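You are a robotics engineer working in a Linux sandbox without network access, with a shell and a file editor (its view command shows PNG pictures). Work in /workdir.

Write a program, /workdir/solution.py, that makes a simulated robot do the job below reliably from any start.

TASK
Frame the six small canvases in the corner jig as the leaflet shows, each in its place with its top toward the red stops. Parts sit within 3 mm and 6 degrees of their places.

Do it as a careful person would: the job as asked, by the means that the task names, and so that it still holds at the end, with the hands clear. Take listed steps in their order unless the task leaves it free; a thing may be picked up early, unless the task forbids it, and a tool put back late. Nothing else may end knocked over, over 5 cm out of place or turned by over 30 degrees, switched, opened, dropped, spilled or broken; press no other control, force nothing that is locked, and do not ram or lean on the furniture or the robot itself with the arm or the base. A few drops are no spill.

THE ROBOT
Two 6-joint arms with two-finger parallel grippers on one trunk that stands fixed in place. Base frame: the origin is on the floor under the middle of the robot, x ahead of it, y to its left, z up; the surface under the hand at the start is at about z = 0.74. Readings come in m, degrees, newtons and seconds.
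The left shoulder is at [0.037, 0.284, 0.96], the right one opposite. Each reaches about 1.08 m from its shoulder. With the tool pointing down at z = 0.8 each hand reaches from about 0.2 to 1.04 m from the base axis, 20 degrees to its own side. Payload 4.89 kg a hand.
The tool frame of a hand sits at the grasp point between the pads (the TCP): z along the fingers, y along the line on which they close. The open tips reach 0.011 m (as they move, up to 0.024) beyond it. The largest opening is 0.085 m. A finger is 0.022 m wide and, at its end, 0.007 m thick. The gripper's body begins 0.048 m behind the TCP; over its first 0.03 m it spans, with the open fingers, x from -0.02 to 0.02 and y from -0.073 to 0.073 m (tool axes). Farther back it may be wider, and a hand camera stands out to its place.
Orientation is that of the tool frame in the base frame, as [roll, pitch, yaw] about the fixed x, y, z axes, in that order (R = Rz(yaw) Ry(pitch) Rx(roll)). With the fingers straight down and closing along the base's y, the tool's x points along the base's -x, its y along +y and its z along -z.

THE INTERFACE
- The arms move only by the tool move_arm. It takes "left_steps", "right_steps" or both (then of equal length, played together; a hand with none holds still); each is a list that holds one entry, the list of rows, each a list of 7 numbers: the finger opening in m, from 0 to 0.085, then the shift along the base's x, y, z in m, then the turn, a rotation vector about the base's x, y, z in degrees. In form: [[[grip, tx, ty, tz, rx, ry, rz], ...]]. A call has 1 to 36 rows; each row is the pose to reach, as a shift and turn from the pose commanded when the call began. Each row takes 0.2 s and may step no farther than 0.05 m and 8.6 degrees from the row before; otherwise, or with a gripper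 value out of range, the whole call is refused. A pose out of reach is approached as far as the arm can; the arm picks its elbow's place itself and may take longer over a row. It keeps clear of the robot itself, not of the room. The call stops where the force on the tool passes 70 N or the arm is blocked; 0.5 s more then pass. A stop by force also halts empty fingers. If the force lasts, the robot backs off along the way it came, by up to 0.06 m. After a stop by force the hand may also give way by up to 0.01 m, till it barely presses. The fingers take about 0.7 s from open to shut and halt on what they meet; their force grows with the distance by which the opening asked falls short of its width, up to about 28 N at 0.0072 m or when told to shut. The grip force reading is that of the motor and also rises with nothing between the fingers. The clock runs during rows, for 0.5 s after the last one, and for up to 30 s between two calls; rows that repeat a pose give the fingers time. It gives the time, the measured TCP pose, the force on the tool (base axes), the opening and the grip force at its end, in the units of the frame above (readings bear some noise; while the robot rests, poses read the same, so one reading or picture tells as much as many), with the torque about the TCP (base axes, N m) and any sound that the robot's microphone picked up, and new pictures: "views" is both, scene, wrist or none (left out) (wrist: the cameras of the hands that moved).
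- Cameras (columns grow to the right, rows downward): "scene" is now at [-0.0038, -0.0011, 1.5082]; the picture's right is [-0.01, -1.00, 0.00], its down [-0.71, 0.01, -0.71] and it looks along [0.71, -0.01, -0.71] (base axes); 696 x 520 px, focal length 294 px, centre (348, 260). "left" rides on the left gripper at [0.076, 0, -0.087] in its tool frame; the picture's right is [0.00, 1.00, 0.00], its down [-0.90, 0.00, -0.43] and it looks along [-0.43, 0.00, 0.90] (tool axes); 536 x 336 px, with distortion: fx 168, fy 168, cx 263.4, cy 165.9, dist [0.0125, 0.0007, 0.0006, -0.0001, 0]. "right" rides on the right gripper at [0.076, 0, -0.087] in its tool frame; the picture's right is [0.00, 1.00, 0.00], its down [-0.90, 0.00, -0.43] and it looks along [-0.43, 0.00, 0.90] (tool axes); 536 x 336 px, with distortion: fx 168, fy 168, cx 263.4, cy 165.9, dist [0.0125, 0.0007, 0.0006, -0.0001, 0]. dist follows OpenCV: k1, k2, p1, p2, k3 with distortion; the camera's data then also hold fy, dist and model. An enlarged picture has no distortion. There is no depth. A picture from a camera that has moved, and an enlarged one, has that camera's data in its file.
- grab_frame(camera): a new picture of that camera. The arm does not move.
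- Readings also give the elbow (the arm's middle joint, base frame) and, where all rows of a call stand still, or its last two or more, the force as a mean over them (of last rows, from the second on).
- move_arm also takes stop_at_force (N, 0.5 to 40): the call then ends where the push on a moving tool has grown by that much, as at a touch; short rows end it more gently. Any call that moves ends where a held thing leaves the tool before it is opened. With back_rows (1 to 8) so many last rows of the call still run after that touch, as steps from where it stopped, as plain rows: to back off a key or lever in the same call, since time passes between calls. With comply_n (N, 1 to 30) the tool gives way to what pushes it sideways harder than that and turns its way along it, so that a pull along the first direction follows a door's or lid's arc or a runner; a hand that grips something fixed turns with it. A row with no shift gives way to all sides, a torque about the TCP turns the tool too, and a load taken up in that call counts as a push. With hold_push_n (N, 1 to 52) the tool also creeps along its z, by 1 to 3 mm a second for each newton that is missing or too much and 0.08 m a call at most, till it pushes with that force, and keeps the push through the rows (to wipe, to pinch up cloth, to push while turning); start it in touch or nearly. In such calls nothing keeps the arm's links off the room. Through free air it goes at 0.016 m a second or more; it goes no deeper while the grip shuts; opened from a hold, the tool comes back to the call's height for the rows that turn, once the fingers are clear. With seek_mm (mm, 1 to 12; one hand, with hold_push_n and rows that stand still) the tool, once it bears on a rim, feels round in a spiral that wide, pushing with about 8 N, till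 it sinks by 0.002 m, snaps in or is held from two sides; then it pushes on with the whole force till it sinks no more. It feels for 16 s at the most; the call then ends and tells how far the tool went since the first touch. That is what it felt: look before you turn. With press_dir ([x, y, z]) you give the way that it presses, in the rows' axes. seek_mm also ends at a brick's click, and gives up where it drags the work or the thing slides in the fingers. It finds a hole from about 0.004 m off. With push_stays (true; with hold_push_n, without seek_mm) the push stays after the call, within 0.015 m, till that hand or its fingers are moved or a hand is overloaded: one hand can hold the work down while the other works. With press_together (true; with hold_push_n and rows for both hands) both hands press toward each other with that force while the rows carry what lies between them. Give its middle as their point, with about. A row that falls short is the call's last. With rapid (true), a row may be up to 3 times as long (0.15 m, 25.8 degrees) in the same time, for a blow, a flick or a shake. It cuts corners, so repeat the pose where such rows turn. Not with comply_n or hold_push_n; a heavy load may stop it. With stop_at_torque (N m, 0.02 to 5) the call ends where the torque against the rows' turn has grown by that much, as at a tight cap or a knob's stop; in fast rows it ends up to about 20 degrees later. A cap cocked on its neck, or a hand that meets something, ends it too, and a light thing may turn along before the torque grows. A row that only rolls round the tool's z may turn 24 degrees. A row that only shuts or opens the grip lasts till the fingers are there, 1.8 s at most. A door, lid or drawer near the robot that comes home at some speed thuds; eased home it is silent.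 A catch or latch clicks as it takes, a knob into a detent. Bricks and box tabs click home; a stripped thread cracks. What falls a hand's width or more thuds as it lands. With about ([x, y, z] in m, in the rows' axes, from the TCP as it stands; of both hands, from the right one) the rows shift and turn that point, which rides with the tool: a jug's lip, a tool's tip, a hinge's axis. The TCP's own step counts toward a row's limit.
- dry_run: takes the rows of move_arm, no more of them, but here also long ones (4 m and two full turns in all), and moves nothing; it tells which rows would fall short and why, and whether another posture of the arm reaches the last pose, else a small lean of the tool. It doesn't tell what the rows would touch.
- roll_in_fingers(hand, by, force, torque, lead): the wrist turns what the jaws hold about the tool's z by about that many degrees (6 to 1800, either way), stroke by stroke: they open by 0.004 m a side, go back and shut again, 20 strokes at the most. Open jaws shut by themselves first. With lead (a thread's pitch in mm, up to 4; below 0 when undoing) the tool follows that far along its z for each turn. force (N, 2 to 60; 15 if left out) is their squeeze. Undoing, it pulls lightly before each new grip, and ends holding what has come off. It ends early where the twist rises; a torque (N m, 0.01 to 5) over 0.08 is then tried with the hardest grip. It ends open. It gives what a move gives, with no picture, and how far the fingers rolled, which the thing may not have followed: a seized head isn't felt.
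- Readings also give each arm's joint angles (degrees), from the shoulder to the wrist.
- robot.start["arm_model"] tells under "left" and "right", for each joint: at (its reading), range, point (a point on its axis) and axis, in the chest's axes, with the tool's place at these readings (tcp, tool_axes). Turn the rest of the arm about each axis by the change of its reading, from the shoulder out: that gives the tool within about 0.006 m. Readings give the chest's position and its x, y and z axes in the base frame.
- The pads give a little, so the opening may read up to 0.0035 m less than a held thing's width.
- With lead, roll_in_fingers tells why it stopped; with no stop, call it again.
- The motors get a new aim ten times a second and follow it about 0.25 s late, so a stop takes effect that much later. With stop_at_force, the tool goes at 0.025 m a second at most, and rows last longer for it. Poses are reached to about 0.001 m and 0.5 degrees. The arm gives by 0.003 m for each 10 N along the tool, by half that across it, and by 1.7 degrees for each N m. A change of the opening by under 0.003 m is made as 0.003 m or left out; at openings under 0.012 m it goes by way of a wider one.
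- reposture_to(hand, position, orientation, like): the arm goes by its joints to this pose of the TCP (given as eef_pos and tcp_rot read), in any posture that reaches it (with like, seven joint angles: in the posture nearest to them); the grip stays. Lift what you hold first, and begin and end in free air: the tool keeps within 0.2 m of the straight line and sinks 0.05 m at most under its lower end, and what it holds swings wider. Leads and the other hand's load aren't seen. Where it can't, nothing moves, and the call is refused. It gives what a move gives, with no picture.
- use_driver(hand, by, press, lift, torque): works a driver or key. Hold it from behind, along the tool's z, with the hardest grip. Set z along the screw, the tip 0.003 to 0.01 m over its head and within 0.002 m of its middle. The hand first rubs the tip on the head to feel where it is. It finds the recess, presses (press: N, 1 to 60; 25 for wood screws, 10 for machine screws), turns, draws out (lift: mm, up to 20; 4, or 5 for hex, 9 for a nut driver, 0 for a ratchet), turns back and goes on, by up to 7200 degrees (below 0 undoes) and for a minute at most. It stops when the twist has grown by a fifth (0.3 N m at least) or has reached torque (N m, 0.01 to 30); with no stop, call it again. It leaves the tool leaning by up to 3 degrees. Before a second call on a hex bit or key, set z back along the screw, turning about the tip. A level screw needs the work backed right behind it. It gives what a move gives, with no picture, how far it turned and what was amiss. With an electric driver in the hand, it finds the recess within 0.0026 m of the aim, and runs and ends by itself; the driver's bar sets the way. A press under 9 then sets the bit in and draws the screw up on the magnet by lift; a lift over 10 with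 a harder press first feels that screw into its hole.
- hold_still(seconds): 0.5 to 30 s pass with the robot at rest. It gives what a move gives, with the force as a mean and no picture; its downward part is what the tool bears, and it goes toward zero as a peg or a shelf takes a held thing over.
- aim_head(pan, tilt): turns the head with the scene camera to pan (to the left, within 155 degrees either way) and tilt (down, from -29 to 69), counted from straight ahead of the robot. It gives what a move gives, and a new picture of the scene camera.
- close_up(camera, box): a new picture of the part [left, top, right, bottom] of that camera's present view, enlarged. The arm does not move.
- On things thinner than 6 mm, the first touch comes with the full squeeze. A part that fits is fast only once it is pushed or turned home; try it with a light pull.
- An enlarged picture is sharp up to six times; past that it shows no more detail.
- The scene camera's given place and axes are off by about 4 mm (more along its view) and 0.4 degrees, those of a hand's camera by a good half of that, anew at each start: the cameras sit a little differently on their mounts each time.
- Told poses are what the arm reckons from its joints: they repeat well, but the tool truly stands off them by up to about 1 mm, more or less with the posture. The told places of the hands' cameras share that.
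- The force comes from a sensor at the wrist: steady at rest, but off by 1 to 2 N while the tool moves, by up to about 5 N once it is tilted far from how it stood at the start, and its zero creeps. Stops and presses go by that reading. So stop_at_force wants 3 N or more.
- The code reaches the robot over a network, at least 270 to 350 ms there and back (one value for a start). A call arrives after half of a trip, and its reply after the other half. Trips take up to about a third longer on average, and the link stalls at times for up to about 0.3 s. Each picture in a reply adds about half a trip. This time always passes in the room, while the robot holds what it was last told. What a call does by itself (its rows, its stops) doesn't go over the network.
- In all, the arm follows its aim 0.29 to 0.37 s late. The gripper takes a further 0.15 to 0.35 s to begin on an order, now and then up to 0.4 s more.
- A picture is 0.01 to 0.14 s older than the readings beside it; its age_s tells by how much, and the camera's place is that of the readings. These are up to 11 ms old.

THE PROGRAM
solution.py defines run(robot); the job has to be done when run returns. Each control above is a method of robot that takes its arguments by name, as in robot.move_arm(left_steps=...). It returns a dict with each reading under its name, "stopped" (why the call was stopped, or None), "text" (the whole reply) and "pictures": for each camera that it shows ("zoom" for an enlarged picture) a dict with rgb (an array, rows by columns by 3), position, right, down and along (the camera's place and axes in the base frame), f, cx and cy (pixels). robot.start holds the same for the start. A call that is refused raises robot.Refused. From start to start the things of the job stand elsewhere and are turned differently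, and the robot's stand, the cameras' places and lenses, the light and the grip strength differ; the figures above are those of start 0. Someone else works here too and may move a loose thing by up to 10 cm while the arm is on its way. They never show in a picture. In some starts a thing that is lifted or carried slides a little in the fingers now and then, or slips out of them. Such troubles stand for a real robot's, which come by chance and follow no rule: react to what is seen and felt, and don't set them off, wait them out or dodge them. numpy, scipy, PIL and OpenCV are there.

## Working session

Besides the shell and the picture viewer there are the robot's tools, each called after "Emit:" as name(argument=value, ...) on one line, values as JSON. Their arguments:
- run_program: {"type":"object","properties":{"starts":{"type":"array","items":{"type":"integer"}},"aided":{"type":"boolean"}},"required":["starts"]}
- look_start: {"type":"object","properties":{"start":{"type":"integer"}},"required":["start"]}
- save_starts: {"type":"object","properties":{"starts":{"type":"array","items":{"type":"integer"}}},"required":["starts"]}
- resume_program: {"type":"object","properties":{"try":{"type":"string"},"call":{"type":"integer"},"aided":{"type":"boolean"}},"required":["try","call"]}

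Start 0 reads:
t: 0.0
left_eef_pos: [0.5218, 0.2046, 1.0459]
left_tcp_rot: [-180.0, 0.0, 180.0]
left_force: [0.0, 0.0, 0.0]
left_moment: [0.0, 0.0, 0.0]
left_gripper_width: 0.0852
left_grip_force: 0.0
left_joint angles: [9.8, 1.6, 0.0, 102.7, 104.3, 90.0, 9.8]
left_elbow: [0.071, 0.4111, 1.3851]
right_eef_pos: [0.65, -0.3215, 1.0492]
right_tcp_rot: [180.0, 0.0, 180.0]
right_force: [0.0, 0.0, 0.0]
right_moment: [0.0, 0.0, 0.0]
right_gripper_width: 0.0852
right_grip_force: 0.0
right_joint angles: [-3.5, 13.5, 0.0, 88.6, 102.1, 90.0, -3.5]
right_elbow: [0.16, -0.419, 1.373]
chest position: [-0.0002, -0.0001, 0.9601]
chest axes: [[1.0, 0.0, 0.0], [0.0, 1.0, 0.0], [0.0, 0.0, 1.0]]
head pan, tilt: [-0.8, 45.0]
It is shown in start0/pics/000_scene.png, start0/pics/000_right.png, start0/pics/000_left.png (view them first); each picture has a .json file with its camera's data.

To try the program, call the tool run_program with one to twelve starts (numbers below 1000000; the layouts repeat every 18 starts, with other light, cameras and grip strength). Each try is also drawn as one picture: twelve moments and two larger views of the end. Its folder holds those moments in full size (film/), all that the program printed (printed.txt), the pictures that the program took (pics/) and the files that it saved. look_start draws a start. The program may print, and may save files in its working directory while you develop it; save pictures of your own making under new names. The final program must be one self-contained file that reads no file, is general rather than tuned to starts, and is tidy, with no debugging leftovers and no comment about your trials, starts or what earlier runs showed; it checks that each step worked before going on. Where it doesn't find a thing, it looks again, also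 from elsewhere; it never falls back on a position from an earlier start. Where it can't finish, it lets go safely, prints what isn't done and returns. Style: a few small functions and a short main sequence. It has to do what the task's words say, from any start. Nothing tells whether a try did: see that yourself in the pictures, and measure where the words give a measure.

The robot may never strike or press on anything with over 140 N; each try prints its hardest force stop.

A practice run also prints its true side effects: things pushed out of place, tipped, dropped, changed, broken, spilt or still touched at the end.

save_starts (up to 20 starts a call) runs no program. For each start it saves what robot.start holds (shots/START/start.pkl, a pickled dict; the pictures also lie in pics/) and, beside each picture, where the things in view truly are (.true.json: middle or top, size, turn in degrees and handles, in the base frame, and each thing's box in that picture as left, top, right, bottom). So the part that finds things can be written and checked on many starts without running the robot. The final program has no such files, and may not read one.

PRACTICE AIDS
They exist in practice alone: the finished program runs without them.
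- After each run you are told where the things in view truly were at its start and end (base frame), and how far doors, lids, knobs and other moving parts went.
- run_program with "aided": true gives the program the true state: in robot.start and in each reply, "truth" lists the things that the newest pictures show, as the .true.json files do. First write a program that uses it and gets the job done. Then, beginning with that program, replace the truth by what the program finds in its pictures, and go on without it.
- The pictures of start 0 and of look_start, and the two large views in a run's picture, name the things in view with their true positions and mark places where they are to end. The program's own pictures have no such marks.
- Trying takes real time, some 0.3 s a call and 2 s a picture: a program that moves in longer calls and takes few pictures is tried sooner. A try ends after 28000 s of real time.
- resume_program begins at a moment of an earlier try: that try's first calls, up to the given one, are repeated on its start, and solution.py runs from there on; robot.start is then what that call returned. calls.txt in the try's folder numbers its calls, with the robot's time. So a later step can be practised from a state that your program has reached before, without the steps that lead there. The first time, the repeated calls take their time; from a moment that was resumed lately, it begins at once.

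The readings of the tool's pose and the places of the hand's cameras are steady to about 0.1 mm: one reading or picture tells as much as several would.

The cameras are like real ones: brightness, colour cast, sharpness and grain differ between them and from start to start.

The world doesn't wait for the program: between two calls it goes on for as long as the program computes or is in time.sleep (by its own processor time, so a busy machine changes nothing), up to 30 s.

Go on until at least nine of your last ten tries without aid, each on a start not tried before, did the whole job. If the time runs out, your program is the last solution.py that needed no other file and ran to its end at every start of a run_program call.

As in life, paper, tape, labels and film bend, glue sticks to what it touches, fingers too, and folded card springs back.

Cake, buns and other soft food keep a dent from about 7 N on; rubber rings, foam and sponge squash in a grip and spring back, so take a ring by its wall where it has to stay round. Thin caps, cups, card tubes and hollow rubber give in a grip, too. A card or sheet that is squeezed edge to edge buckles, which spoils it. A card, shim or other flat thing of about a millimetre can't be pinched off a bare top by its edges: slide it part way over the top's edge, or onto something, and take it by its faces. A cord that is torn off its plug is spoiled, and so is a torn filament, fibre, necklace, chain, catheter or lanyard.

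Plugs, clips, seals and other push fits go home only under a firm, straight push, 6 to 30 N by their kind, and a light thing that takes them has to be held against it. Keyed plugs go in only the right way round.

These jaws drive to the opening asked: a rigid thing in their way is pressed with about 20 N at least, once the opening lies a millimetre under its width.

```bash
cd /workdir; ls -laR . | head -50; for f in start0/pics/*.json; do echo $f; cat $f; echo; done; nproc; free -g; python3 -c "import cv2, scipy, numpy; print(cv2.__version__, scipy.__version__, numpy.__version__)"
```

```text
.:
total 16
drwxr-xr-x  4 agent agent 4096 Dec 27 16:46 .
drwxr-xr-x 22 root  root  4096 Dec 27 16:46 ..
drwxr-xr-x  2 agent agent 4096 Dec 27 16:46 pics
drwxr-xr-x  3 agent agent 4096 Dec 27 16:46 start0

./pics:
total 8
drwxr-xr-x 2 agent agent 4096 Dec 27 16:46 .
drwxr-xr-x 4 agent agent 4096 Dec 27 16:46 ..

./start0:
total 12
drwxr-xr-x 3 agent agent 4096 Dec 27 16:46 .
drwxr-xr-x 4 agent agent 4096 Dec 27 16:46 ..
drwxr-xr-x 2 agent agent 4096 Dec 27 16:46 pics

./start0/pics:
total 1008
drwxr-xr-x 2 agent agent   4096 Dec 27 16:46 .
drwxr-xr-x 3 agent agent   4096 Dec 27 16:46 ..
-rw-r--r-- 1 agent agent    273 Jan  1  1970 000_left.json
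-rw-r--r-- 1 agent agent 268808 Jan  1  1970 000_left.png
-rw-r--r-- 1 agent agent    270 Jan  1  1970 000_right.json
-rw-r--r-- 1 agent agent 268550 Jan  1  1970 000_right.png
-rw-r--r-- 1 agent agent    201 Jan  1  1970 000_scene.json
-rw-r--r-- 1 agent agent 467381 Jan  1  1970 000_scene.png
start0/pics/000_left.json
{"position": [0.446, 0.2042, 1.1339], "right": [-0.0002, 1.0, 0.0011], "down": [0.9028, -0.0004, 0.4302], "along": [0.4302, 0.0011, -0.9028], "f": 168.0, "cx": 263.4, "cy": 165.9, "fy": 168.0, "dist": [0.0125, 0.0007, 0.0006, -0.0001, 0], "model": "radial", "age_s": 0.033}
start0/pics/000_right.json
{"position": [0.5753, -0.322, 1.1361], "right": [-0.001, 1.0, 0.0008], "down": [0.902, 0.0006, 0.4317], "along": [0.4317, 0.0012, -0.902], "f": 168.0, "cx": 263.4, "cy": 165.9, "fy": 168.0, "dist": [0.0125, 0.0007, 0.0006, -0.0001, 0], "model": "radial", "age_s": 0.044}
start0/pics/000_scene.json
{"position": [-0.0038, -0.0011, 1.5082], "right": [-0.0133, -0.9999, 0.0], "down": [-0.7067, 0.0094, -0.7075], "along": [0.7074, -0.0094, -0.7067], "f": 293.6, "cx": 348.0, "cy": 260.0, "age_s": 0.037}
2
               total        used        free      shared  buff/cache   available
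Mem:               3           0           3           0           0           3
Swap:              0           0           0
4.12.0 1.16.1 2.3.5
```

View /workdir/start0/pics/000_scene.png

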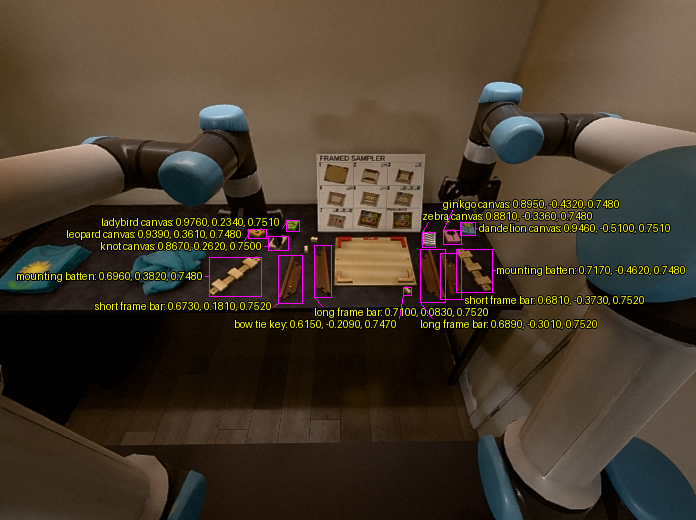

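View /workdir/start0/pics/000_right.png

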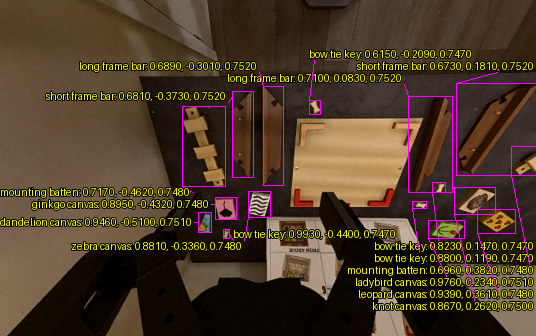

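View /workdir/start0/pics/000_left.png

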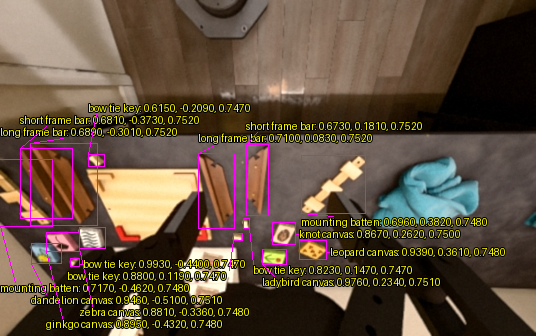

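Emit:
save_starts(starts=[0,1,2,3,4,5,6,7,8,9,10,11,12,13,14,15,16,17])

```text
shots/0: start.pkl, pics/000_scene.true.json, pics/000_right.true.json, pics/000_left.true.json
shots/1: start.pkl, pics/000_scene.true.json, pics/000_right.true.json, pics/000_left.true.json
shots/2: start.pkl, pics/000_scene.true.json, pics/000_right.true.json, pics/000_left.true.json
shots/3: start.pkl, pics/000_scene.true.json, pics/000_right.true.json, pics/000_left.true.json
shots/4: start.pkl, pics/000_scene.true.json, pics/000_right.true.json, pics/000_left.true.json
shots/5: start.pkl, pics/000_scene.true.json, pics/000_right.true.json, pics/000_left.true.json
shots/6: start.pkl, pics/000_scene.true.json, pics/000_right.true.json, pics/000_left.true.json
shots/7: start.pkl, pics/000_scene.true.json, pics/000_right.true.json, pics/000_left.true.json
shots/8: start.pkl, pics/000_scene.true.json, pics/000_right.true.json, pics/000_left.true.json
shots/9: start.pkl, pics/000_scene.true.json, pics/000_right.true.json, pics/000_left.true.json
shots/10: start.pkl, pics/000_scene.true.json, pics/000_right.true.json, pics/000_left.true.json
shots/11: start.pkl, pics/000_scene.true.json, pics/000_right.true.json, pics/000_left.true.json
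shots/12: start.pkl, pics/000_scene.true.json, pics/000_right.true.json, pics/000_left.true.json
shots/13: start.pkl, pics/000_scene.true.json, pics/000_right.true.json, pics/000_left.true.json
shots/14: start.pkl, pics/000_scene.true.json, pics/000_right.true.json, pics/000_left.true.json
shots/15: start.pkl, pics/000_scene.true.json, pics/000_right.true.json, pics/000_left.true.json
shots/16: start.pkl, pics/000_scene.true.json, pics/000_right.true.json, pics/000_left.true.json
shots/17: start.pkl, pics/000_scene.true.json, pics/000_right.true.json, pics/000_left.true.json
```

```bash
cd /workdir; cat > solution.py <<'EOF'
import numpy as np, pickle
from PIL import Image
def run(robot):
    print({k:v for k,v in robot.start.items() if k not in('pictures',)})
    r=robot.close_up(camera='scene', box=[310,145,430,235])
    print(r['text'])
    for i,b in enumerate([[315,150,372,193],[368,150,425,193],[315,190,372,233],[368,190,425,233]]):
        r=robot.close_up(camera='scene', box=b)
    r=robot.close_up(camera='scene', box=[320,225,430,300])
    r=robot.close_up(camera='scene', box=[200,210,340,315])
    r=robot.close_up(camera='scene', box=[390,210,510,310])
EOF
```

```text
(no output)
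```

Emit:
run_program(starts=[0], aided=true)

```text
start 0: the program ran to its end; ended at 4 s after 8 calls; force stops 0; side effects: none; picture: runs/002_start0/film.png
truly, at the start (base frame, m): long frame bar middle [0.71, 0.083, 0.752], turned 7.0 degrees; short frame bar middle [0.673, 0.181, 0.752], turned 174.0 degrees; long frame bar middle [0.689, -0.301, 0.752], turned 0.0 degrees; short frame bar middle [0.681, -0.373, 0.752], turned 176.0 degrees; bow tie key middle [0.615, -0.209, 0.747], turned 29.0 degrees; bow tie key middle [0.993, -0.44, 0.747], turned -18.0 degrees; bow tie key middle [0.823, 0.147, 0.747], turned -176.0 degrees; bow tie key middle [0.88, 0.119, 0.747], turned -103.0 degrees; mounting batten middle [0.696, 0.382, 0.748], turned 143.0 degrees; mounting batten middle [0.717, -0.462, 0.748], turned 11.0 degrees; dandelion canvas middle [0.946, -0.51, 0.751], turned -99.0 degrees; zebra canvas middle [0.881, -0.336, 0.748], turned -103.0 degrees; ladybird canvas middle [0.976, 0.234, 0.751], turned -10.0 degrees; leopard canvas middle [0.939, 0.361, 0.748], turned 149.0 degrees; ginkgo canvas middle [0.895, -0.432, 0.748], turned -87.0 degrees; knot canvas middle [0.867, 0.262, 0.75], turned 72.0 degrees
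truly, at the end (base frame, m): long frame bar middle [0.71, 0.083, 0.752], turned 7.0 degrees; short frame bar middle [0.673, 0.181, 0.752], turned 174.0 degrees; long frame bar middle [0.689, -0.301, 0.752], turned 0.0 degrees; short frame bar middle [0.681, -0.373, 0.752], turned 176.0 degrees; bow tie key middle [0.615, -0.209, 0.747], turned 29.0 degrees; bow tie key middle [0.993, -0.44, 0.747], turned -18.0 degrees; bow tie key middle [0.823, 0.147, 0.747], turned -176.0 degrees; bow tie key middle [0.88, 0.119, 0.747], turned -103.0 degrees; mounting batten middle [0.696, 0.382, 0.748], turned 143.0 degrees; mounting batten middle [0.717, -0.462, 0.748], turned 11.0 degrees; dandelion canvas middle [0.946, -0.51, 0.751], turned -99.0 degrees; zebra canvas middle [0.881, -0.336, 0.748], turned -103.0 degrees; ladybird canvas middle [0.976, 0.234, 0.751], turned -10.0 degrees; leopard canvas middle [0.939, 0.361, 0.748], turned 149.0 degrees; ginkgo canvas middle [0.895, -0.432, 0.748], turned -87.0 degrees; knot canvas middle [0.867, 0.262, 0.75], turned 72.0 degrees
e': 'mounting batten', 'centre': [0.717, -0.462, 0.748], 'size': [0.206, 0.049, 0.016], 'yaw': 11.0, 'tilt': 0, 'foot_top_z': [0.74, 0.756]}, {'name': 'dandelion canvas', 'centre': [0.946, -0.51, 0.751], 'size': [0.05, 0.07, 0.022], 'yaw': -99.0, 'tilt': 0, 'foot_top_z': [0.74, 0.762]}, {'name': 'zebra canvas', 'centre': [0.881, -0.336, 0.748], 'size': [0.051, 0.07, 0.016], 'yaw': -103.0, 'tilt': 0, 'foot_top_z': [0.74, 0.756]}, {'name': 'ladybird canvas', 'centre': [0.976, 0.234, 0.751], 'size': [0.05, 0.07, 0.022], 'yaw': -10.0, 'tilt': 0, 'foot_top_z': [0.74, 0.762]}, {'name': 'leopard canvas', 'centre': [0.939, 0.361, 0.748], 'size': [0.05, 0.07, 0.015], 'yaw': 149.0, 'tilt': 0, 'foot_top_z': [0.74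, 0.755]}, {'name': 'ginkgo canvas', 'centre': [0.895, -0.432, 0.748], 'size': [0.05, 0.07, 0.016], 'yaw': -87.0, 'tilt': 0, 'foot_top_z': [0.74, 0.756]}, {'name': 'knot canvas', 'centre': [0.867, 0.262, 0.75], 'size': [0.05, 0.07, 0.02], 'yaw': 72.0, 'tilt': 0, 'foot_top_z': [0.74, 0.76]}], 'arm_model': {'left': {'at': [9.77, 1.63, 0.0, 102.67, 104.26, 90.01, 9.78], 'range': [[-170.0, 170.0], [-95.0, 112.0], [0.0, 0.0], [2.0, 164.0], [-66.0, 273.0], [-170.0, 170.0], [-175.0, 175.0]], 'point': [[0.06, 0.42, 0.0], [0.0366, 0.284, 0.0], [0.0366, 0.284, 0.0], [0.0708, 0.411, 0.4248], [0.4451, 0.3466, 0.328], [0.4235, 0.2214, 0.328], [0.522, 0.2045, 0.2279]], 'axis': [[0.0, 0.0, -1.0], [0.1697, 0.9855, 0.0], [0.0, 0.0, 0.0], [0.1697, 0.9855, 0.0], [-0.1697, -0.9855, 0.0], [0.9855, -0.1697, -0.0007], [0.0006, -0.0003, 1.0]], 'slides': [False, False, False, False, False, False, False], 'tcp': [0.5219, 0.2045, 0.0859], 'tool_axes': [[-1.0, -0.0001, 0.0006], [-0.0001, 1.0, 0.0003], [-0.0006, 0.0003, -1.0]]}, 'right': {'at': [-3.46, 13.52, 0.0, 88.56, 102.12, 90.02, -3.5], 'range': [[-170.0, 170.0], [-95.0, 112.0], [0.0, 0.0], [2.0, 164.0], [-66.0, 273.0], [-170.0, 170.0], [-175.0, 175.0]], 'point': [[0.06, -0.42, 0.0], [0.0683, -0.2823, 0.0], [0.0683, -0.2823, 0.0], [0.1596, -0.419, 0.4132], [0.5422, -0.4421, 0.3311], [0.5499, -0.3154, 0.3311], [0.6498, -0.3214, 0.2312]], 'axis': [[0.0, 0.0, 1.0], [0.0603, 0.9982, 0.0], [0.0, 0.0, 0.0], [0.0603, 0.9982, 0.0], [-0.0603, -0.9982, 0.0], [-0.9982, 0.0603, -0.0006], [0.0006, -0.0003, -1.0]], 'slides': [False, False, False, False, False, False, False], 'tcp': [0.6499, -0.3215, 0.0892], 'tool_axes': [[-1.0, -0.0007, -0.0006], [-0.0007, 1.0, -0.0003], [0.0006, -0.0003, -1.0]]}}}
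5.78 times; it has an f, cx and cy of its own
```

```bash
cd /workdir; ls -R runs | head -60; cat runs/002_start0/printed.txt | head -c 6000; cat shots/0/pics/000_scene.true.json
```

```text
runs:
002_start0

runs/002_start0:
calls.txt
film
film.png
pics
printed.txt
solution.py

runs/002_start0/film:
00_0s.png
01_0s.png
02_0s.png
03_0s.png
04_0s.png
05_0s.png
06_4s.png
07_4s.png
08_4s.png
09_4s.png
10_4s.png
11_4s.png

runs/002_start0/pics:
000_left.json
000_left.png
000_right.json
000_right.png
000_scene.json
000_scene.png
001_zoom.json
001_zoom.png
002_zoom.json
002_zoom.png
003_zoom.json
003_zoom.png
004_zoom.json
004_zoom.png
005_zoom.json
005_zoom.png
006_zoom.json
006_zoom.png
007_zoom.json
007_zoom.png
008_zoom.json
008_zoom.png
{'stopped': None, 'text': 't: 0.0\nleft_eef_pos: [0.5218, 0.2046, 1.0459]\nleft_tcp_rot: [-180.0, 0.0, 180.0]\nleft_force: [0.0, 0.0, 0.0]\nleft_moment: [0.0, 0.0, 0.0]\nleft_gripper_width: 0.0852\nleft_grip_force: 0.0\nleft_joint angles: [9.8, 1.6, 0.0, 102.7, 104.3, 90.0, 9.8]\nleft_elbow: [0.071, 0.4111, 1.3851]\nright_eef_pos: [0.65, -0.3215, 1.0492]\nright_tcp_rot: [180.0, 0.0, 180.0]\nright_force: [0.0, 0.0, 0.0]\nright_moment: [0.0, 0.0, 0.0]\nright_gripper_width: 0.0852\nright_grip_force: 0.0\nright_joint angles: [-3.5, 13.5, 0.0, 88.6, 102.1, 90.0, -3.5]\nright_elbow: [0.16, -0.419, 1.373]\nchest position: [-0.0002, -0.0001, 0.9601]\nchest axes: [[1.0, 0.0, 0.0], [0.0, 1.0, 0.0], [0.0, 0.0, 1.0]]\nhead pan, tilt: [-0.8, 45.0]', 't': 0.0, 'left_eef_pos': [0.5218, 0.2046, 1.0459], 'left_tcp_rot': [-180.0, 0.0, 180.0], 'left_force': [0.0, 0.0, 0.0], 'left_moment': [0.0, 0.0, 0.0], 'left_gripper_width': 0.0852, 'left_grip_force': 0.0, 'left_joint angles': [9.8, 1.6, 0.0, 102.7, 104.3, 90.0, 9.8], 'left_elbow': [0.071, 0.4111, 1.3851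], 'right_eef_pos': [0.65, -0.3215, 1.0492], 'right_tcp_rot': [180.0, 0.0, 180.0], 'right_force': [0.0, 0.0, 0.0], 'right_moment': [0.0, 0.0, 0.0], 'right_gripper_width': 0.0852, 'right_grip_force': 0.0, 'right_joint angles': [-3.5, 13.5, 0.0, 88.6, 102.1, 90.0, -3.5], 'right_elbow': [0.16, -0.419, 1.373], 'chest position': [-0.0002, -0.0001, 0.9601], 'chest axes': [[1.0, 0.0, 0.0], [0.0, 1.0, 0.0], [0.0, 0.0, 1.0]], 'head pan, tilt': [-0.8, 45.0], 'truth': [{'name': 'long frame bar', 'centre': [0.71, 0.083, 0.752], 'size': [0.232, 0.044, 0.024], 'yaw': 7.0, 'tilt': 0, 'foot_top_z': [0.74, 0.764]}, {'name': 'short frame bar', 'centre': [0.673, 0.181, 0.752], 'size': [0.2, 0.044, 0.024], 'yaw': 174.0, 'tilt': 0, 'foot_top_z': [0.74, 0.764]}, {'name': 'long frame bar', 'centre': [0.689, -0.301, 0.752], 'size': [0.232, 0.044, 0.024], 'yaw': 0.0, 'tilt': 0, 'foot_top_z': [0.74, 0.764]}, {'name': 'short frame bar', 'centre': [0.681, -0.373, 0.752], 'size': [0.2, 0.044, 0.024], 'yaw': 176.0, 'tilt': 0, 'foot_top_z': [0.74, 0.764]}, {'name': 'bow tie key', 'centre': [0.615, -0.209, 0.747], 'size': [0.024, 0.014, 0.015], 'yaw': 29.0, 'tilt': 0, 'foot_top_z': [0.74, 0.755]}, {'name': 'bow tie key', 'centre': [0.993, -0.44, 0.747], 'size': [0.024, 0.014, 0.015], 'yaw': -18.0, 'tilt': 0, 'foot_top_z': [0.74, 0.755]}, {'name': 'bow tie key', 'centre': [0.823, 0.147, 0.747], 'size': [0.024, 0.014, 0.015], 'yaw': -176.0, 'tilt': 0, 'foot_top_z': [0.74, 0.755]}, {'name': 'bow tie key', 'centre': [0.88, 0.119, 0.747], 'size': [0.024, 0.014, 0.015], 'yaw': -103.0, 'tilt': 0, 'foot_top_z': [0.74, 0.755]}, {'name': 'mounting batten', 'centre': [0.696, 0.382, 0.748], 'size': [0.206, 0.049, 0.016], 'yaw': 143.0, 'tilt': 0, 'foot_top_z': [0.74, 0.756]}, {'name': 'mounting batten', 'centre': [0.717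, -0.462, 0.748], 'size': [0.206, 0.049, 0.016], 'yaw': 11.0, 'tilt': 0, 'foot_top_z': [0.74, 0.756]}, {'name': 'dandelion canvas', 'centre': [0.946, -0.51, 0.751], 'size': [0.05, 0.07, 0.022], 'yaw': -99.0, 'tilt': 0, 'foot_top_z': [0.74, 0.762]}, {'name': 'zebra canvas', 'centre': [0.881, -0.336, 0.748], 'size': [0.051, 0.07, 0.016], 'yaw': -103.0, 'tilt': 0, 'foot_top_z': [0.74, 0.756]}, {'name': 'ladybird canvas', 'centre': [0.976, 0.234, 0.751], 'size': [0.05, 0.07, 0.022], 'yaw': -10.0, 'tilt': 0, 'foot_top_z': [0.74, 0.762]}, {'name': 'leopard canvas', 'centre': [0.939, 0.361, 0.748], 'size': [0.05, 0.07, 0.015], 'yaw': 149.0, 'tilt': 0, 'foot_top_z': [0.74, 0.755]}, {'name': 'ginkgo canvas', 'centre': [0.895, -0.432, 0.748], 'size': [0.05, 0.07, 0.016], 'yaw': -87.0, 'tilt': 0, 'foot_top_z': [0.74, 0.756]}, {'name': 'knot canvas', 'centre': [0.867, 0.262, 0.75], 'size': [0.05, 0.07, 0.02], 'yaw': 72.0, 'tilt': 0, 'foot_top_z': [0.74, 0.76]}], 'arm_model': {'left': {'at': [9.77, 1.63, 0.0, 102.67, 104.26, 90.01, 9.78], 'range': [[-170.0, 170.0], [-95.0, 112.0], [0.0, 0.0], [2.0, 164.0], [-66.0, 273.0], [-170.0, 170.0], [-175.0, 175.0]], 'point': [[0.06, 0.42, 0.0], [0.0366, 0.284, 0.0], [0.0366, 0.284, 0.0], [0.0708, 0.411, 0.4248], [0.4451, 0.3466, 0.328], [0.4235, 0.2214, 0.328], [0.522, 0.2045, 0.2279]], 'axis': [[0.0, 0.0, -1.0], [0.1697, 0.9855, 0.0], [0.0, 0.0, 0.0], [0.1697, 0.9855, 0.0], [-0.1697, -0.9855, 0.0], [0.9855, -0.1697, -0.0007], [0.0006, -0.0003, 1.0]], 'slides': [False, False, False, False, False, False, False], 'tcp': [0.5219, 0.2045, 0.0859], 'tool_axes': [[-1.0, -0.0001, 0.0006], [-0.0001, 1.0, 0.0003], [-0.0006, 0.0003, -1.0]]}, 'right': {'at': [-3.46, 13.52, 0.0, 88.56, 102.12, 90.02, -3.5], 'range': [[-170.0, 170.0], [-95.0, 112.0], [0.0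, 0.0], [2.0, 164.0], [-66.0, 273.0], [-170.0, 170.0], [-175.0, 175.0]], 'point': [[0.06, -0.42, 0.0], [0.0683, -0.2823, 0.0], [0.0683, -0.2823, 0.0], [0.1596, -0.419, 0.4132], [0.5422, -0.4421, 0.3311], [0.5499, -0.3154, 0.3311], [0.6498, -0.3214, 0.2312]], 'axis': [[0.0, 0.0, 1.0], [0.0603, 0.9982, 0.0], [0.0, 0.0, 0.0], [0.0603, 0.9982, 0.0], [-0.0603, -0.9982, 0.0], [-0.9982, 0.0603, -0.0006], [0.0006, -0.0003, -1.0]], 'slides': [False, False, False, False, False, False, False], 'tcp': [0.6499, -0.3215, 0.0892], 'tool_axes': [[-1.0, -0.0007, -0.0006], [-0.0007, 1.0, -0.0003], [0.0006, -0.0003, -1.0]]}}}
5.78 times; it has an f, cx and cy of its own
{"time_s": 0.0, "things": [{"name": "long frame bar", "centre": [0.71, 0.083, 0.752], "size": [0.232, 0.044, 0.024], "yaw": 7.0, "tilt": 0, "foot_top_z": [0.74, 0.764], "box": [314, 245, 331, 297]}, {"name": "short frame bar", "centre": [0.673, 0.181, 0.752], "size": [0.2, 0.044, 0.024], "yaw": 174.0, "tilt": 0, "foot_top_z": [0.74, 0.764], "box": [278, 255, 302, 303]}, {"name": "long frame bar", "centre": [0.689, -0.301, 0.752], "size": [0.232, 0.044, 0.024], "yaw": 0.0, "tilt": 0, "foot_top_z": [0.74, 0.764], "box": [420, 249, 445, 302]}, {"name": "short frame bar", "centre": [0.681, -0.373, 0.752], "size": [0.2, 0.044, 0.024], "yaw": 176.0, "tilt": 0, "foot_top_z": [0.74, 0.764], "box": [440, 253, 461, 299]}, {"name": "bow tie key", "centre": [0.615, -0.209, 0.747], "size": [0.024, 0.014, 0.015], "yaw": 29.0, "tilt": 0, "foot_top_z": [0.74, 0.755], "box": [403, 287, 411, 295]}, {"name": "bow tie key", "centre": [0.993, -0.44, 0.747], "size": [0.024, 0.014, 0.015], "yaw": -18.0, "tilt": 0, "foot_top_z": [0.74, 0.755]}, {"name": "bow tie key", "centre": [0.823, 0.147, 0.747], "size": [0.024, 0.014, 0.015], "yaw": -176.0,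 "tilt": 0, "foot_top_z": [0.74, 0.755]}, {"name": "bow tie key", "centre": [0.88, 0.119, 0.747], "size": [0.024, 0.014, 0.015], "yaw": -103.0, "tilt": 0, "foot_top_z": [0.74, 0.755]}, {"name": "mounting batten", "centre": [0.696, 0.382, 0.748], "size": [0.206, 0.049, 0.016], "yaw": 143.0, "tilt": 0, "foot_top_z": [0.74, 0.756], "box": [209, 257, 261, 296]}, {"name": "mounting batten", "centre": [0.717, -0.462, 0.748], "size": [0.206, 0.049, 0.016], "yaw": 11.0, "tilt": 0, "foot_top_z": [0.74, 0.756], "box": [456, 249, 492, 292]}, {"name": "dandelion canvas", "centre": [0.946, -0.51, 0.751], "size": [0.05, 0.07, 0.022], "yaw": -99.0, "tilt": 0, "foot_top_z": [0.74, 0.762], "box": [460, 222, 475, 235]}, {"name": "zebra canvas", "centre": [0.881, -0.336, 0.748], "size": [0.051, 0.07, 0.016], "yaw": -103.0, "tilt": 0, "foot_top_z": [0.74, 0.756], "box": [422, 232, 435, 247]}, {"name": "ladybird canvas", "centre": [0.976, 0.234, 0.751], "size": [0.05, 0.07, 0.022], "yaw": -10.0, "tilt": 0, "foot_top_z": [0.74, 0.762], "box": [286, 220, 299, 231]}, {"name": "leopard canvas", "centre": [0.939, 0.361, 0.748], "size": [0.05, 0.07, 0.015], "yaw": 149.0, "tilt": 0, "foot_top_z": [0.74, 0.755], "box": [248, 229, 266, 238]}, {"name": "ginkgo canvas", "centre": [0.895, -0.432, 0.748], "size": [0.05, 0.07, 0.016], "yaw": -87.0, "tilt": 0, "foot_top_z": [0.74, 0.756], "box": [443, 230, 461, 244]}, {"name": "knot canvas", "centre": [0.867, 0.262, 0.75], "size": [0.05, 0.07, 0.02], "yaw": 72.0, "tilt": 0, "foot_top_z": [0.74, 0.76], "box": [268, 236, 288, 250]}]}
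```

View /workdir/runs/002_start0/pics/001_zoom.png

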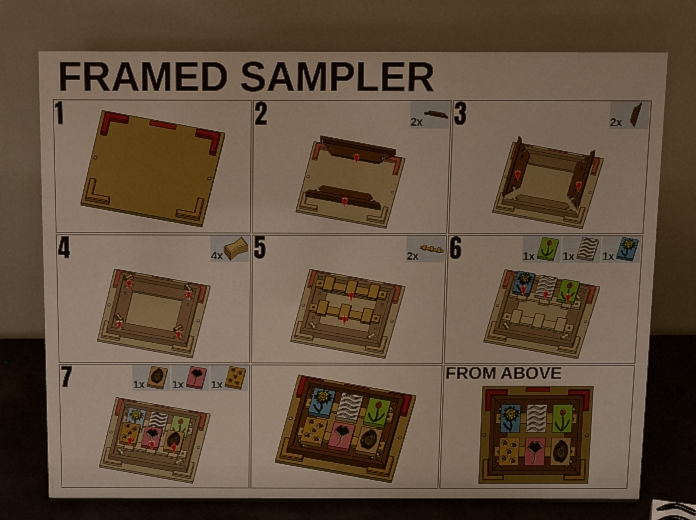

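View /workdir/runs/002_start0/pics/006_zoom.png

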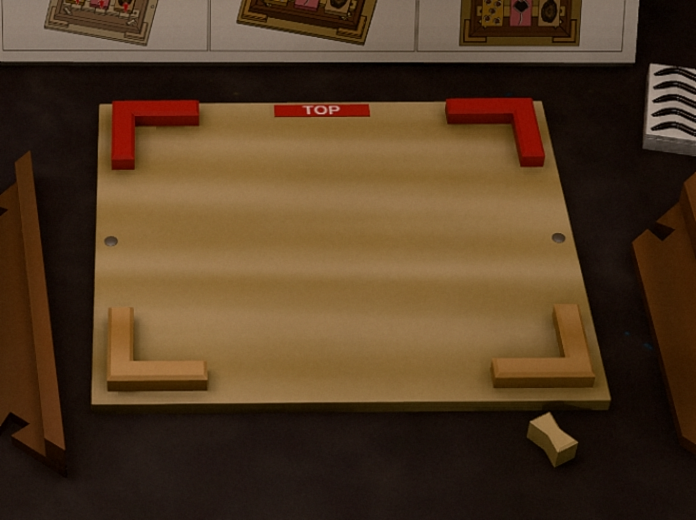

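View /workdir/runs/002_start0/pics/007_zoom.png

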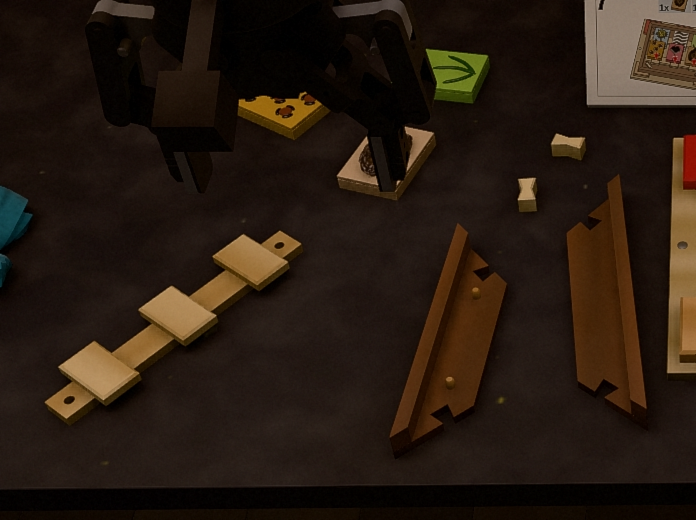

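View /workdir/runs/002_start0/film.png

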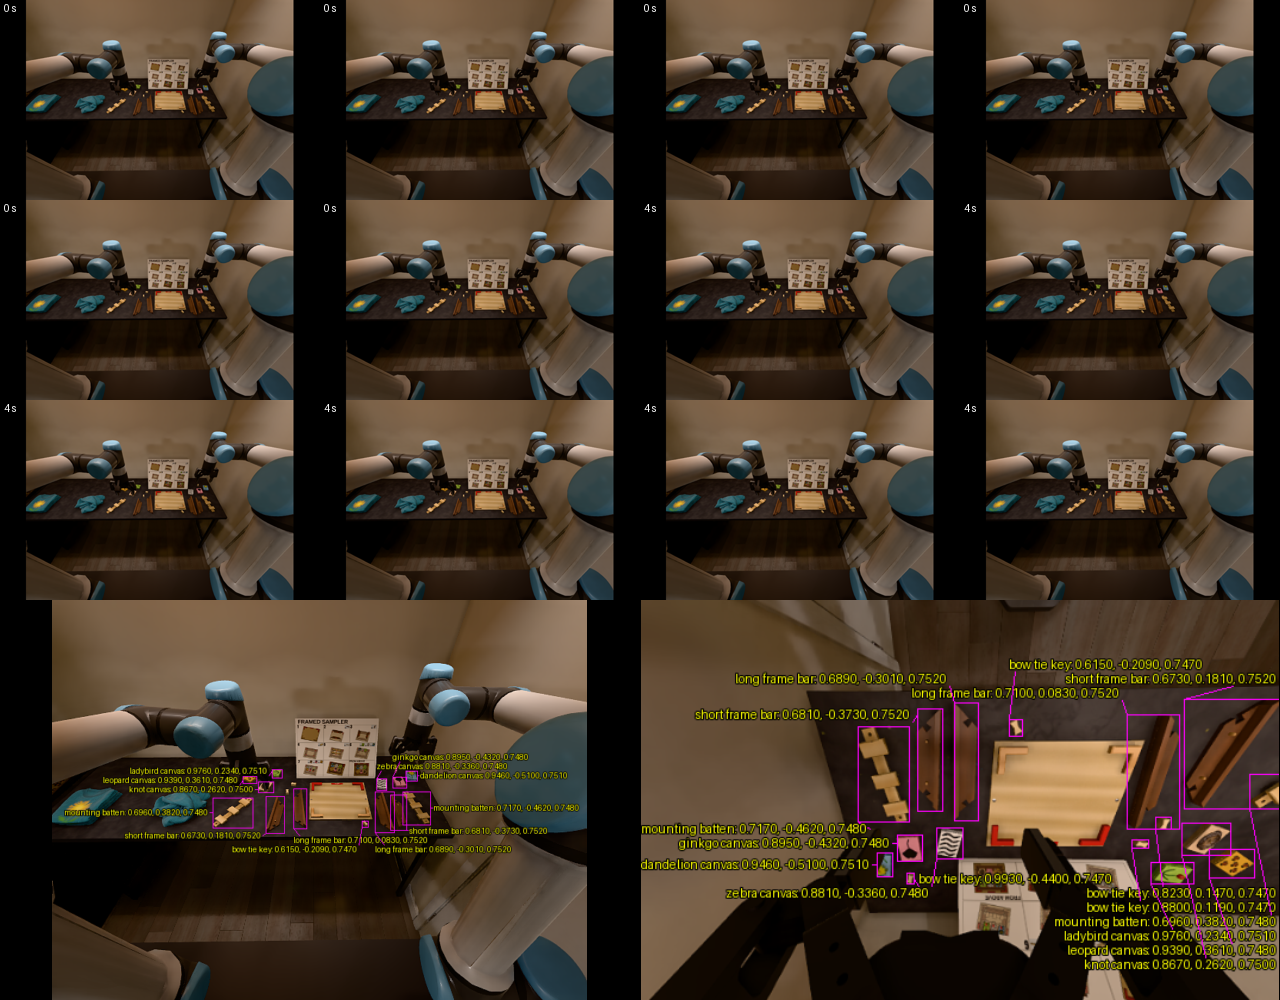

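```bash
cd /workdir; mkdir -p dev; cat > dev/mont.py <<'EOF'
import pickle, numpy as np, cv2, json
ims=[]
for s in range(18):
    d=pickle.load(open(f'shots/{s}/start.pkl','rb'))
    im=d['pictures']['scene']['rgb'][120:360,130:570]
    im=im.copy()
    cv2.putText(im,str(s),(5,20),0,0.7,(255,255,0),2)
    ims.append(im)
    print(s, d['left_eef_pos'], d['right_eef_pos'], d['chest position'], d['head pan, tilt'], d['pictures']['scene']['f'], d['pictures']['left']['f'], d['pictures']['left']['rgb'].shape)
for k in range(2):
    rows=[np.hstack(ims[k*9+i*3:k*9+i*3+3]) for i in range(3)]
    cv2.imwrite(f'dev/m{k}.png',np.vstack(rows)[:,:,::-1])
print(d['pictures']['left'].keys())
for s in range(18):
    T={}
    for c in ['scene','left','right']:
        for t in json.load(open(f'shots/{s}/pics/000_{c}.true.json'))['things']:
            T[(t['name'],tuple(t['centre']))]=t
    print('---',s,len(T))
    for t in T.values(): print('  ',t['name'],t['centre'],t['size'],t['yaw'],t['tilt'])
EOF
python3 dev/mont.py
```

```text
0 [0.5218, 0.2046, 1.0459] [0.65, -0.3215, 1.0492] [-0.0002, -0.0001, 0.9601] [-0.8, 45.0] 293.6 168.0 (336, 536, 3)
1 [0.5449, 0.1309, 1.0707] [0.6193, -0.4367, 1.0645] [-0.0001, -0.0001, 0.9601] [-10.4, 48.9] 350.9 168.0 (336, 536, 3)
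2 [0.5265, 0.1939, 1.0707] [0.6484, -0.296, 1.0702] [0.0, 0.0001, 0.96] [-1.0, 35.3] 301.8 168.0 (336, 536, 3)
3 [0.6629, 0.2854, 1.0315] [0.6016, -0.2162, 1.0815] [0.0, -0.0001, 0.9601] [-0.4, 38.0] 307.2 168.0 (336, 536, 3)
4 [0.5693, 0.2729, 1.0038] [0.6499, -0.3405, 1.0274] [-0.0, 0.0, 0.9599] [-5.9, 51.9] 288.6 168.0 (336, 536, 3)
5 [0.5272, 0.1903, 1.0757] [0.6847, -0.3537, 1.062] [0.0001, -0.0001, 0.9601] [-3.6, 44.8] 287.9 168.0 (336, 536, 3)
6 [0.5422, 0.1407, 1.0566] [0.621, -0.2967, 1.0252] [-0.0001, -0.0001, 0.96] [-2.1, 46.6] 320.4 168.0 (336, 536, 3)
7 [0.518, 0.2138, 1.0524] [0.6647, -0.3125, 1.025] [-0.0002, -0.0002, 0.96] [-5.4, 48.9] 320.8 168.0 (336, 536, 3)
8 [0.5547, 0.2444, 1.0025] [0.5103, -0.2318, 1.0873] [0.0, 0.0, 0.96] [-3.8, 47.6] 278.3 168.0 (336, 536, 3)
9 [0.5307, 0.1801, 1.0585] [0.5675, -0.2948, 1.0655] [-0.0, -0.0, 0.96] [-4.8, 44.5] 323.2 168.0 (336, 536, 3)
10 [0.6067, 0.2619, 0.9908] [0.5685, -0.234, 0.9908] [-0.0, 0.0, 0.9599] [-3.4, 46.5] 306.5 168.0 (336, 536, 3)
11 [0.6712, 0.3341, 0.9812] [0.5296, -0.1837, 1.075] [-0.0001, -0.0, 0.9599] [0.4, 36.8] 313.9 168.0 (336, 536, 3)
12 [0.5874, 0.3346, 0.9869] [0.5598, -0.2076, 1.0309] [-0.0001, -0.0001, 0.96] [-4.6, 34.8] 274.7 168.0 (336, 536, 3)
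13 [0.7176, 0.2541, 0.9814] [0.6143, -0.3253, 1.0499] [-0.0002, 0.0001, 0.9599] [-7.6, 45.2] 281.9 168.0 (336, 536, 3)
14 [0.5463, 0.1247, 1.083] [0.5308, -0.3357, 1.0293] [-0.0002, 0.0002, 0.9602] [-16.5, 50.3] 269.7 168.0 (336, 536, 3)
15 [0.5365, 0.1615, 1.0007] [0.6571, -0.2583, 1.0336] [-0.0001, 0.0, 0.9599] [-3.9, 47.9] 265.3 168.0 (336, 536, 3)
16 [0.6747, 0.2272, 1.0104] [0.6753, -0.3654, 1.0307] [-0.0001, 0.0001, 0.9599] [-2.8, 46.6] 265.6 168.0 (336, 536, 3)
17 [0.5878, 0.2777, 0.9878] [0.6477, -0.359, 1.0062] [0.0002, -0.0001, 0.9599] [-3.2, 50.4] 340.7 168.0 (336, 536, 3)
dict_keys(['position', 'right', 'down', 'along', 'f', 'cx', 'cy', 'fy', 'dist', 'model', 'age_s', 'rgb'])
--- 0 16
   long frame bar [0.71, 0.083, 0.752] [0.232, 0.044, 0.024] 7.0 0
   short frame bar [0.673, 0.181, 0.752] [0.2, 0.044, 0.024] 174.0 0
   long frame bar [0.689, -0.301, 0.752] [0.232, 0.044, 0.024] 0.0 0
   short frame bar [0.681, -0.373, 0.752] [0.2, 0.044, 0.024] 176.0 0
   bow tie key [0.615, -0.209, 0.747] [0.024, 0.014, 0.015] 29.0 0
   bow tie key [0.993, -0.44, 0.747] [0.024, 0.014, 0.015] -18.0 0
   bow tie key [0.823, 0.147, 0.747] [0.024, 0.014, 0.015] -176.0 0
   bow tie key [0.88, 0.119, 0.747] [0.024, 0.014, 0.015] -103.0 0
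   mounting batten [0.696, 0.382, 0.748] [0.206, 0.049, 0.016] 143.0 0
   mounting batten [0.717, -0.462, 0.748] [0.206, 0.049, 0.016] 11.0 0
   dandelion canvas [0.946, -0.51, 0.751] [0.05, 0.07, 0.022] -99.0 0
   zebra canvas [0.881, -0.336, 0.748] [0.051, 0.07, 0.016] -103.0 0
   ladybird canvas [0.976, 0.234, 0.751] [0.05, 0.07, 0.022] -10.0 0
   leopard canvas [0.939, 0.361, 0.748] [0.05, 0.07, 0.015] 149.0 0
   ginkgo canvas [0.895, -0.432, 0.748] [0.05, 0.07, 0.016] -87.0 0
   knot canvas [0.867, 0.262, 0.75] [0.05, 0.07, 0.02] 72.0 0
--- 1 16
   long frame bar [0.555, -0.007, 0.752] [0.232, 0.044, 0.024] 0.0 0
   short frame bar [0.571, 0.062, 0.752] [0.2, 0.044, 0.024] 4.0 0
   long frame bar [0.565, -0.398, 0.752] [0.232, 0.044, 0.024] 0.0 0
   short frame bar [0.549, -0.481, 0.752] [0.2, 0.044, 0.024] 2.0 0
   bow tie key [0.459, -0.352, 0.747] [0.024, 0.014, 0.015] -156.0 0
   bow tie key [0.707, -0.536, 0.747] [0.024, 0.014, 0.015] 43.0 0
   bow tie key [0.447, 0.231, 0.747] [0.024, 0.014, 0.015] -123.0 0
   bow tie key [0.522, 0.134, 0.747] [0.024, 0.014, 0.015] -49.0 0
   mounting batten [0.722, 0.22, 0.748] [0.206, 0.049, 0.016] 70.0 0
   mounting batten [0.548, -0.56, 0.748] [0.206, 0.049, 0.016] -4.0 0
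   dandelion canvas [0.657, -0.636, 0.751] [0.05, 0.07, 0.022] 92.0 0
   zebra canvas [0.448, -0.282, 0.748] [0.051, 0.07, 0.016] 47.0 0
   ladybird canvas [0.714, -0.006, 0.751] [0.05, 0.07, 0.022] 0.0 0
   leopard canvas [0.514, 0.315, 0.748] [0.05, 0.07, 0.015] -174.0 0
   ginkgo canvas [0.866, -0.591, 0.748] [0.05, 0.07, 0.016] -131.0 0
   knot canvas [0.845, 0.089, 0.75] [0.05, 0.07, 0.02] 4.0 0
--- 2 16
   long frame bar [0.562, -0.066, 0.752] [0.232, 0.044, 0.024] 89.0 0
   short frame bar [0.67, 0.168, 0.752] [0.2, 0.044, 0.024] -72.0 0
   long frame bar [0.657, -0.303, 0.752] [0.232, 0.044, 0.024] -4.0 0
   short frame bar [0.665, -0.371, 0.752] [0.2, 0.044, 0.024] 0.0 0
   bow tie key [0.886, -0.52, 0.747] [0.024, 0.014, 0.015] -138.0 0
   bow tie key [0.748, -0.559, 0.747] [0.024, 0.014, 0.015] 51.0 0
   bow tie key [0.662, 0.372, 0.747] [0.024, 0.014, 0.015] -26.0 0
   bow tie key [0.706, 0.333, 0.747] [0.024, 0.014, 0.015] 108.0 0
   mounting batten [0.876, 0.399, 0.748] [0.206, 0.049, 0.016] 11.0 0
   mounting batten [0.664, -0.472, 0.748] [0.206, 0.049, 0.016] 6.0 0
   dandelion canvas [0.983, -0.507, 0.751] [0.05, 0.07, 0.022] -133.0 0
   zebra canvas [0.853, -0.415, 0.748] [0.051, 0.07, 0.016] -144.0 0
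   ladybird canvas [0.953, 0.256, 0.751] [0.05, 0.07, 0.022] -88.0 0
   leopard canvas [0.795, 0.219, 0.748] [0.05, 0.07, 0.015] 29.0 0
   ginkgo canvas [0.982, -0.389, 0.748] [0.05, 0.07, 0.016] -14.0 0
   knot canvas [0.793, 0.119, 0.75] [0.05, 0.07, 0.02] -112.0 0
--- 3 16
   long frame bar [0.73, 0.084, 0.752] [0.232, 0.044, 0.024] 5.0 0
   short frame bar [0.699, 0.162, 0.752] [0.2, 0.044, 0.024] 4.0 0
   long frame bar [0.716, -0.275, 0.752] [0.232, 0.044, 0.024] 6.0 0
   short frame bar [0.674, -0.375, 0.752] [0.2, 0.044, 0.024] -3.0 0
   bow tie key [0.863, -0.306, 0.747] [0.024, 0.014, 0.015] -116.0 0
   bow tie key [0.995, 0.187, 0.747] [0.024, 0.014, 0.015] -13.0 0
   bow tie key [0.597, 0.234, 0.747] [0.024, 0.014, 0.015] 22.0 0
   mounting batten [0.695, 0.325, 0.748] [0.206, 0.049, 0.016] 83.0 0
   mounting batten [0.701, -0.461, 0.748] [0.206, 0.049, 0.016] 2.0 0
   dandelion canvas [0.739, -0.54, 0.751] [0.05, 0.07, 0.022] -98.0 0
   zebra canvas [0.888, -0.388, 0.748] [0.051, 0.07, 0.016] 3.0 0
   ladybird canvas [1.038, 0.264, 0.751] [0.05, 0.07, 0.022] -145.0 0
   leopard canvas [0.898, 0.21, 0.748] [0.05, 0.07, 0.015] 27.0 0
   ginkgo canvas [1.045, -0.442, 0.748] [0.05, 0.07, 0.016] 146.0 0
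   knot canvas [0.804, 0.377, 0.75] [0.05, 0.07, 0.02] 154.0 0Traceback (most recent call last):
  File "/workdir/dev/mont.py", line 20, in <module>
    for t in T.values(): print('  ',t['name'],t['centre'],t['size'],t['yaw'],t['tilt'])
                                                          ~^^^^^^^^
KeyError: 'size'
```

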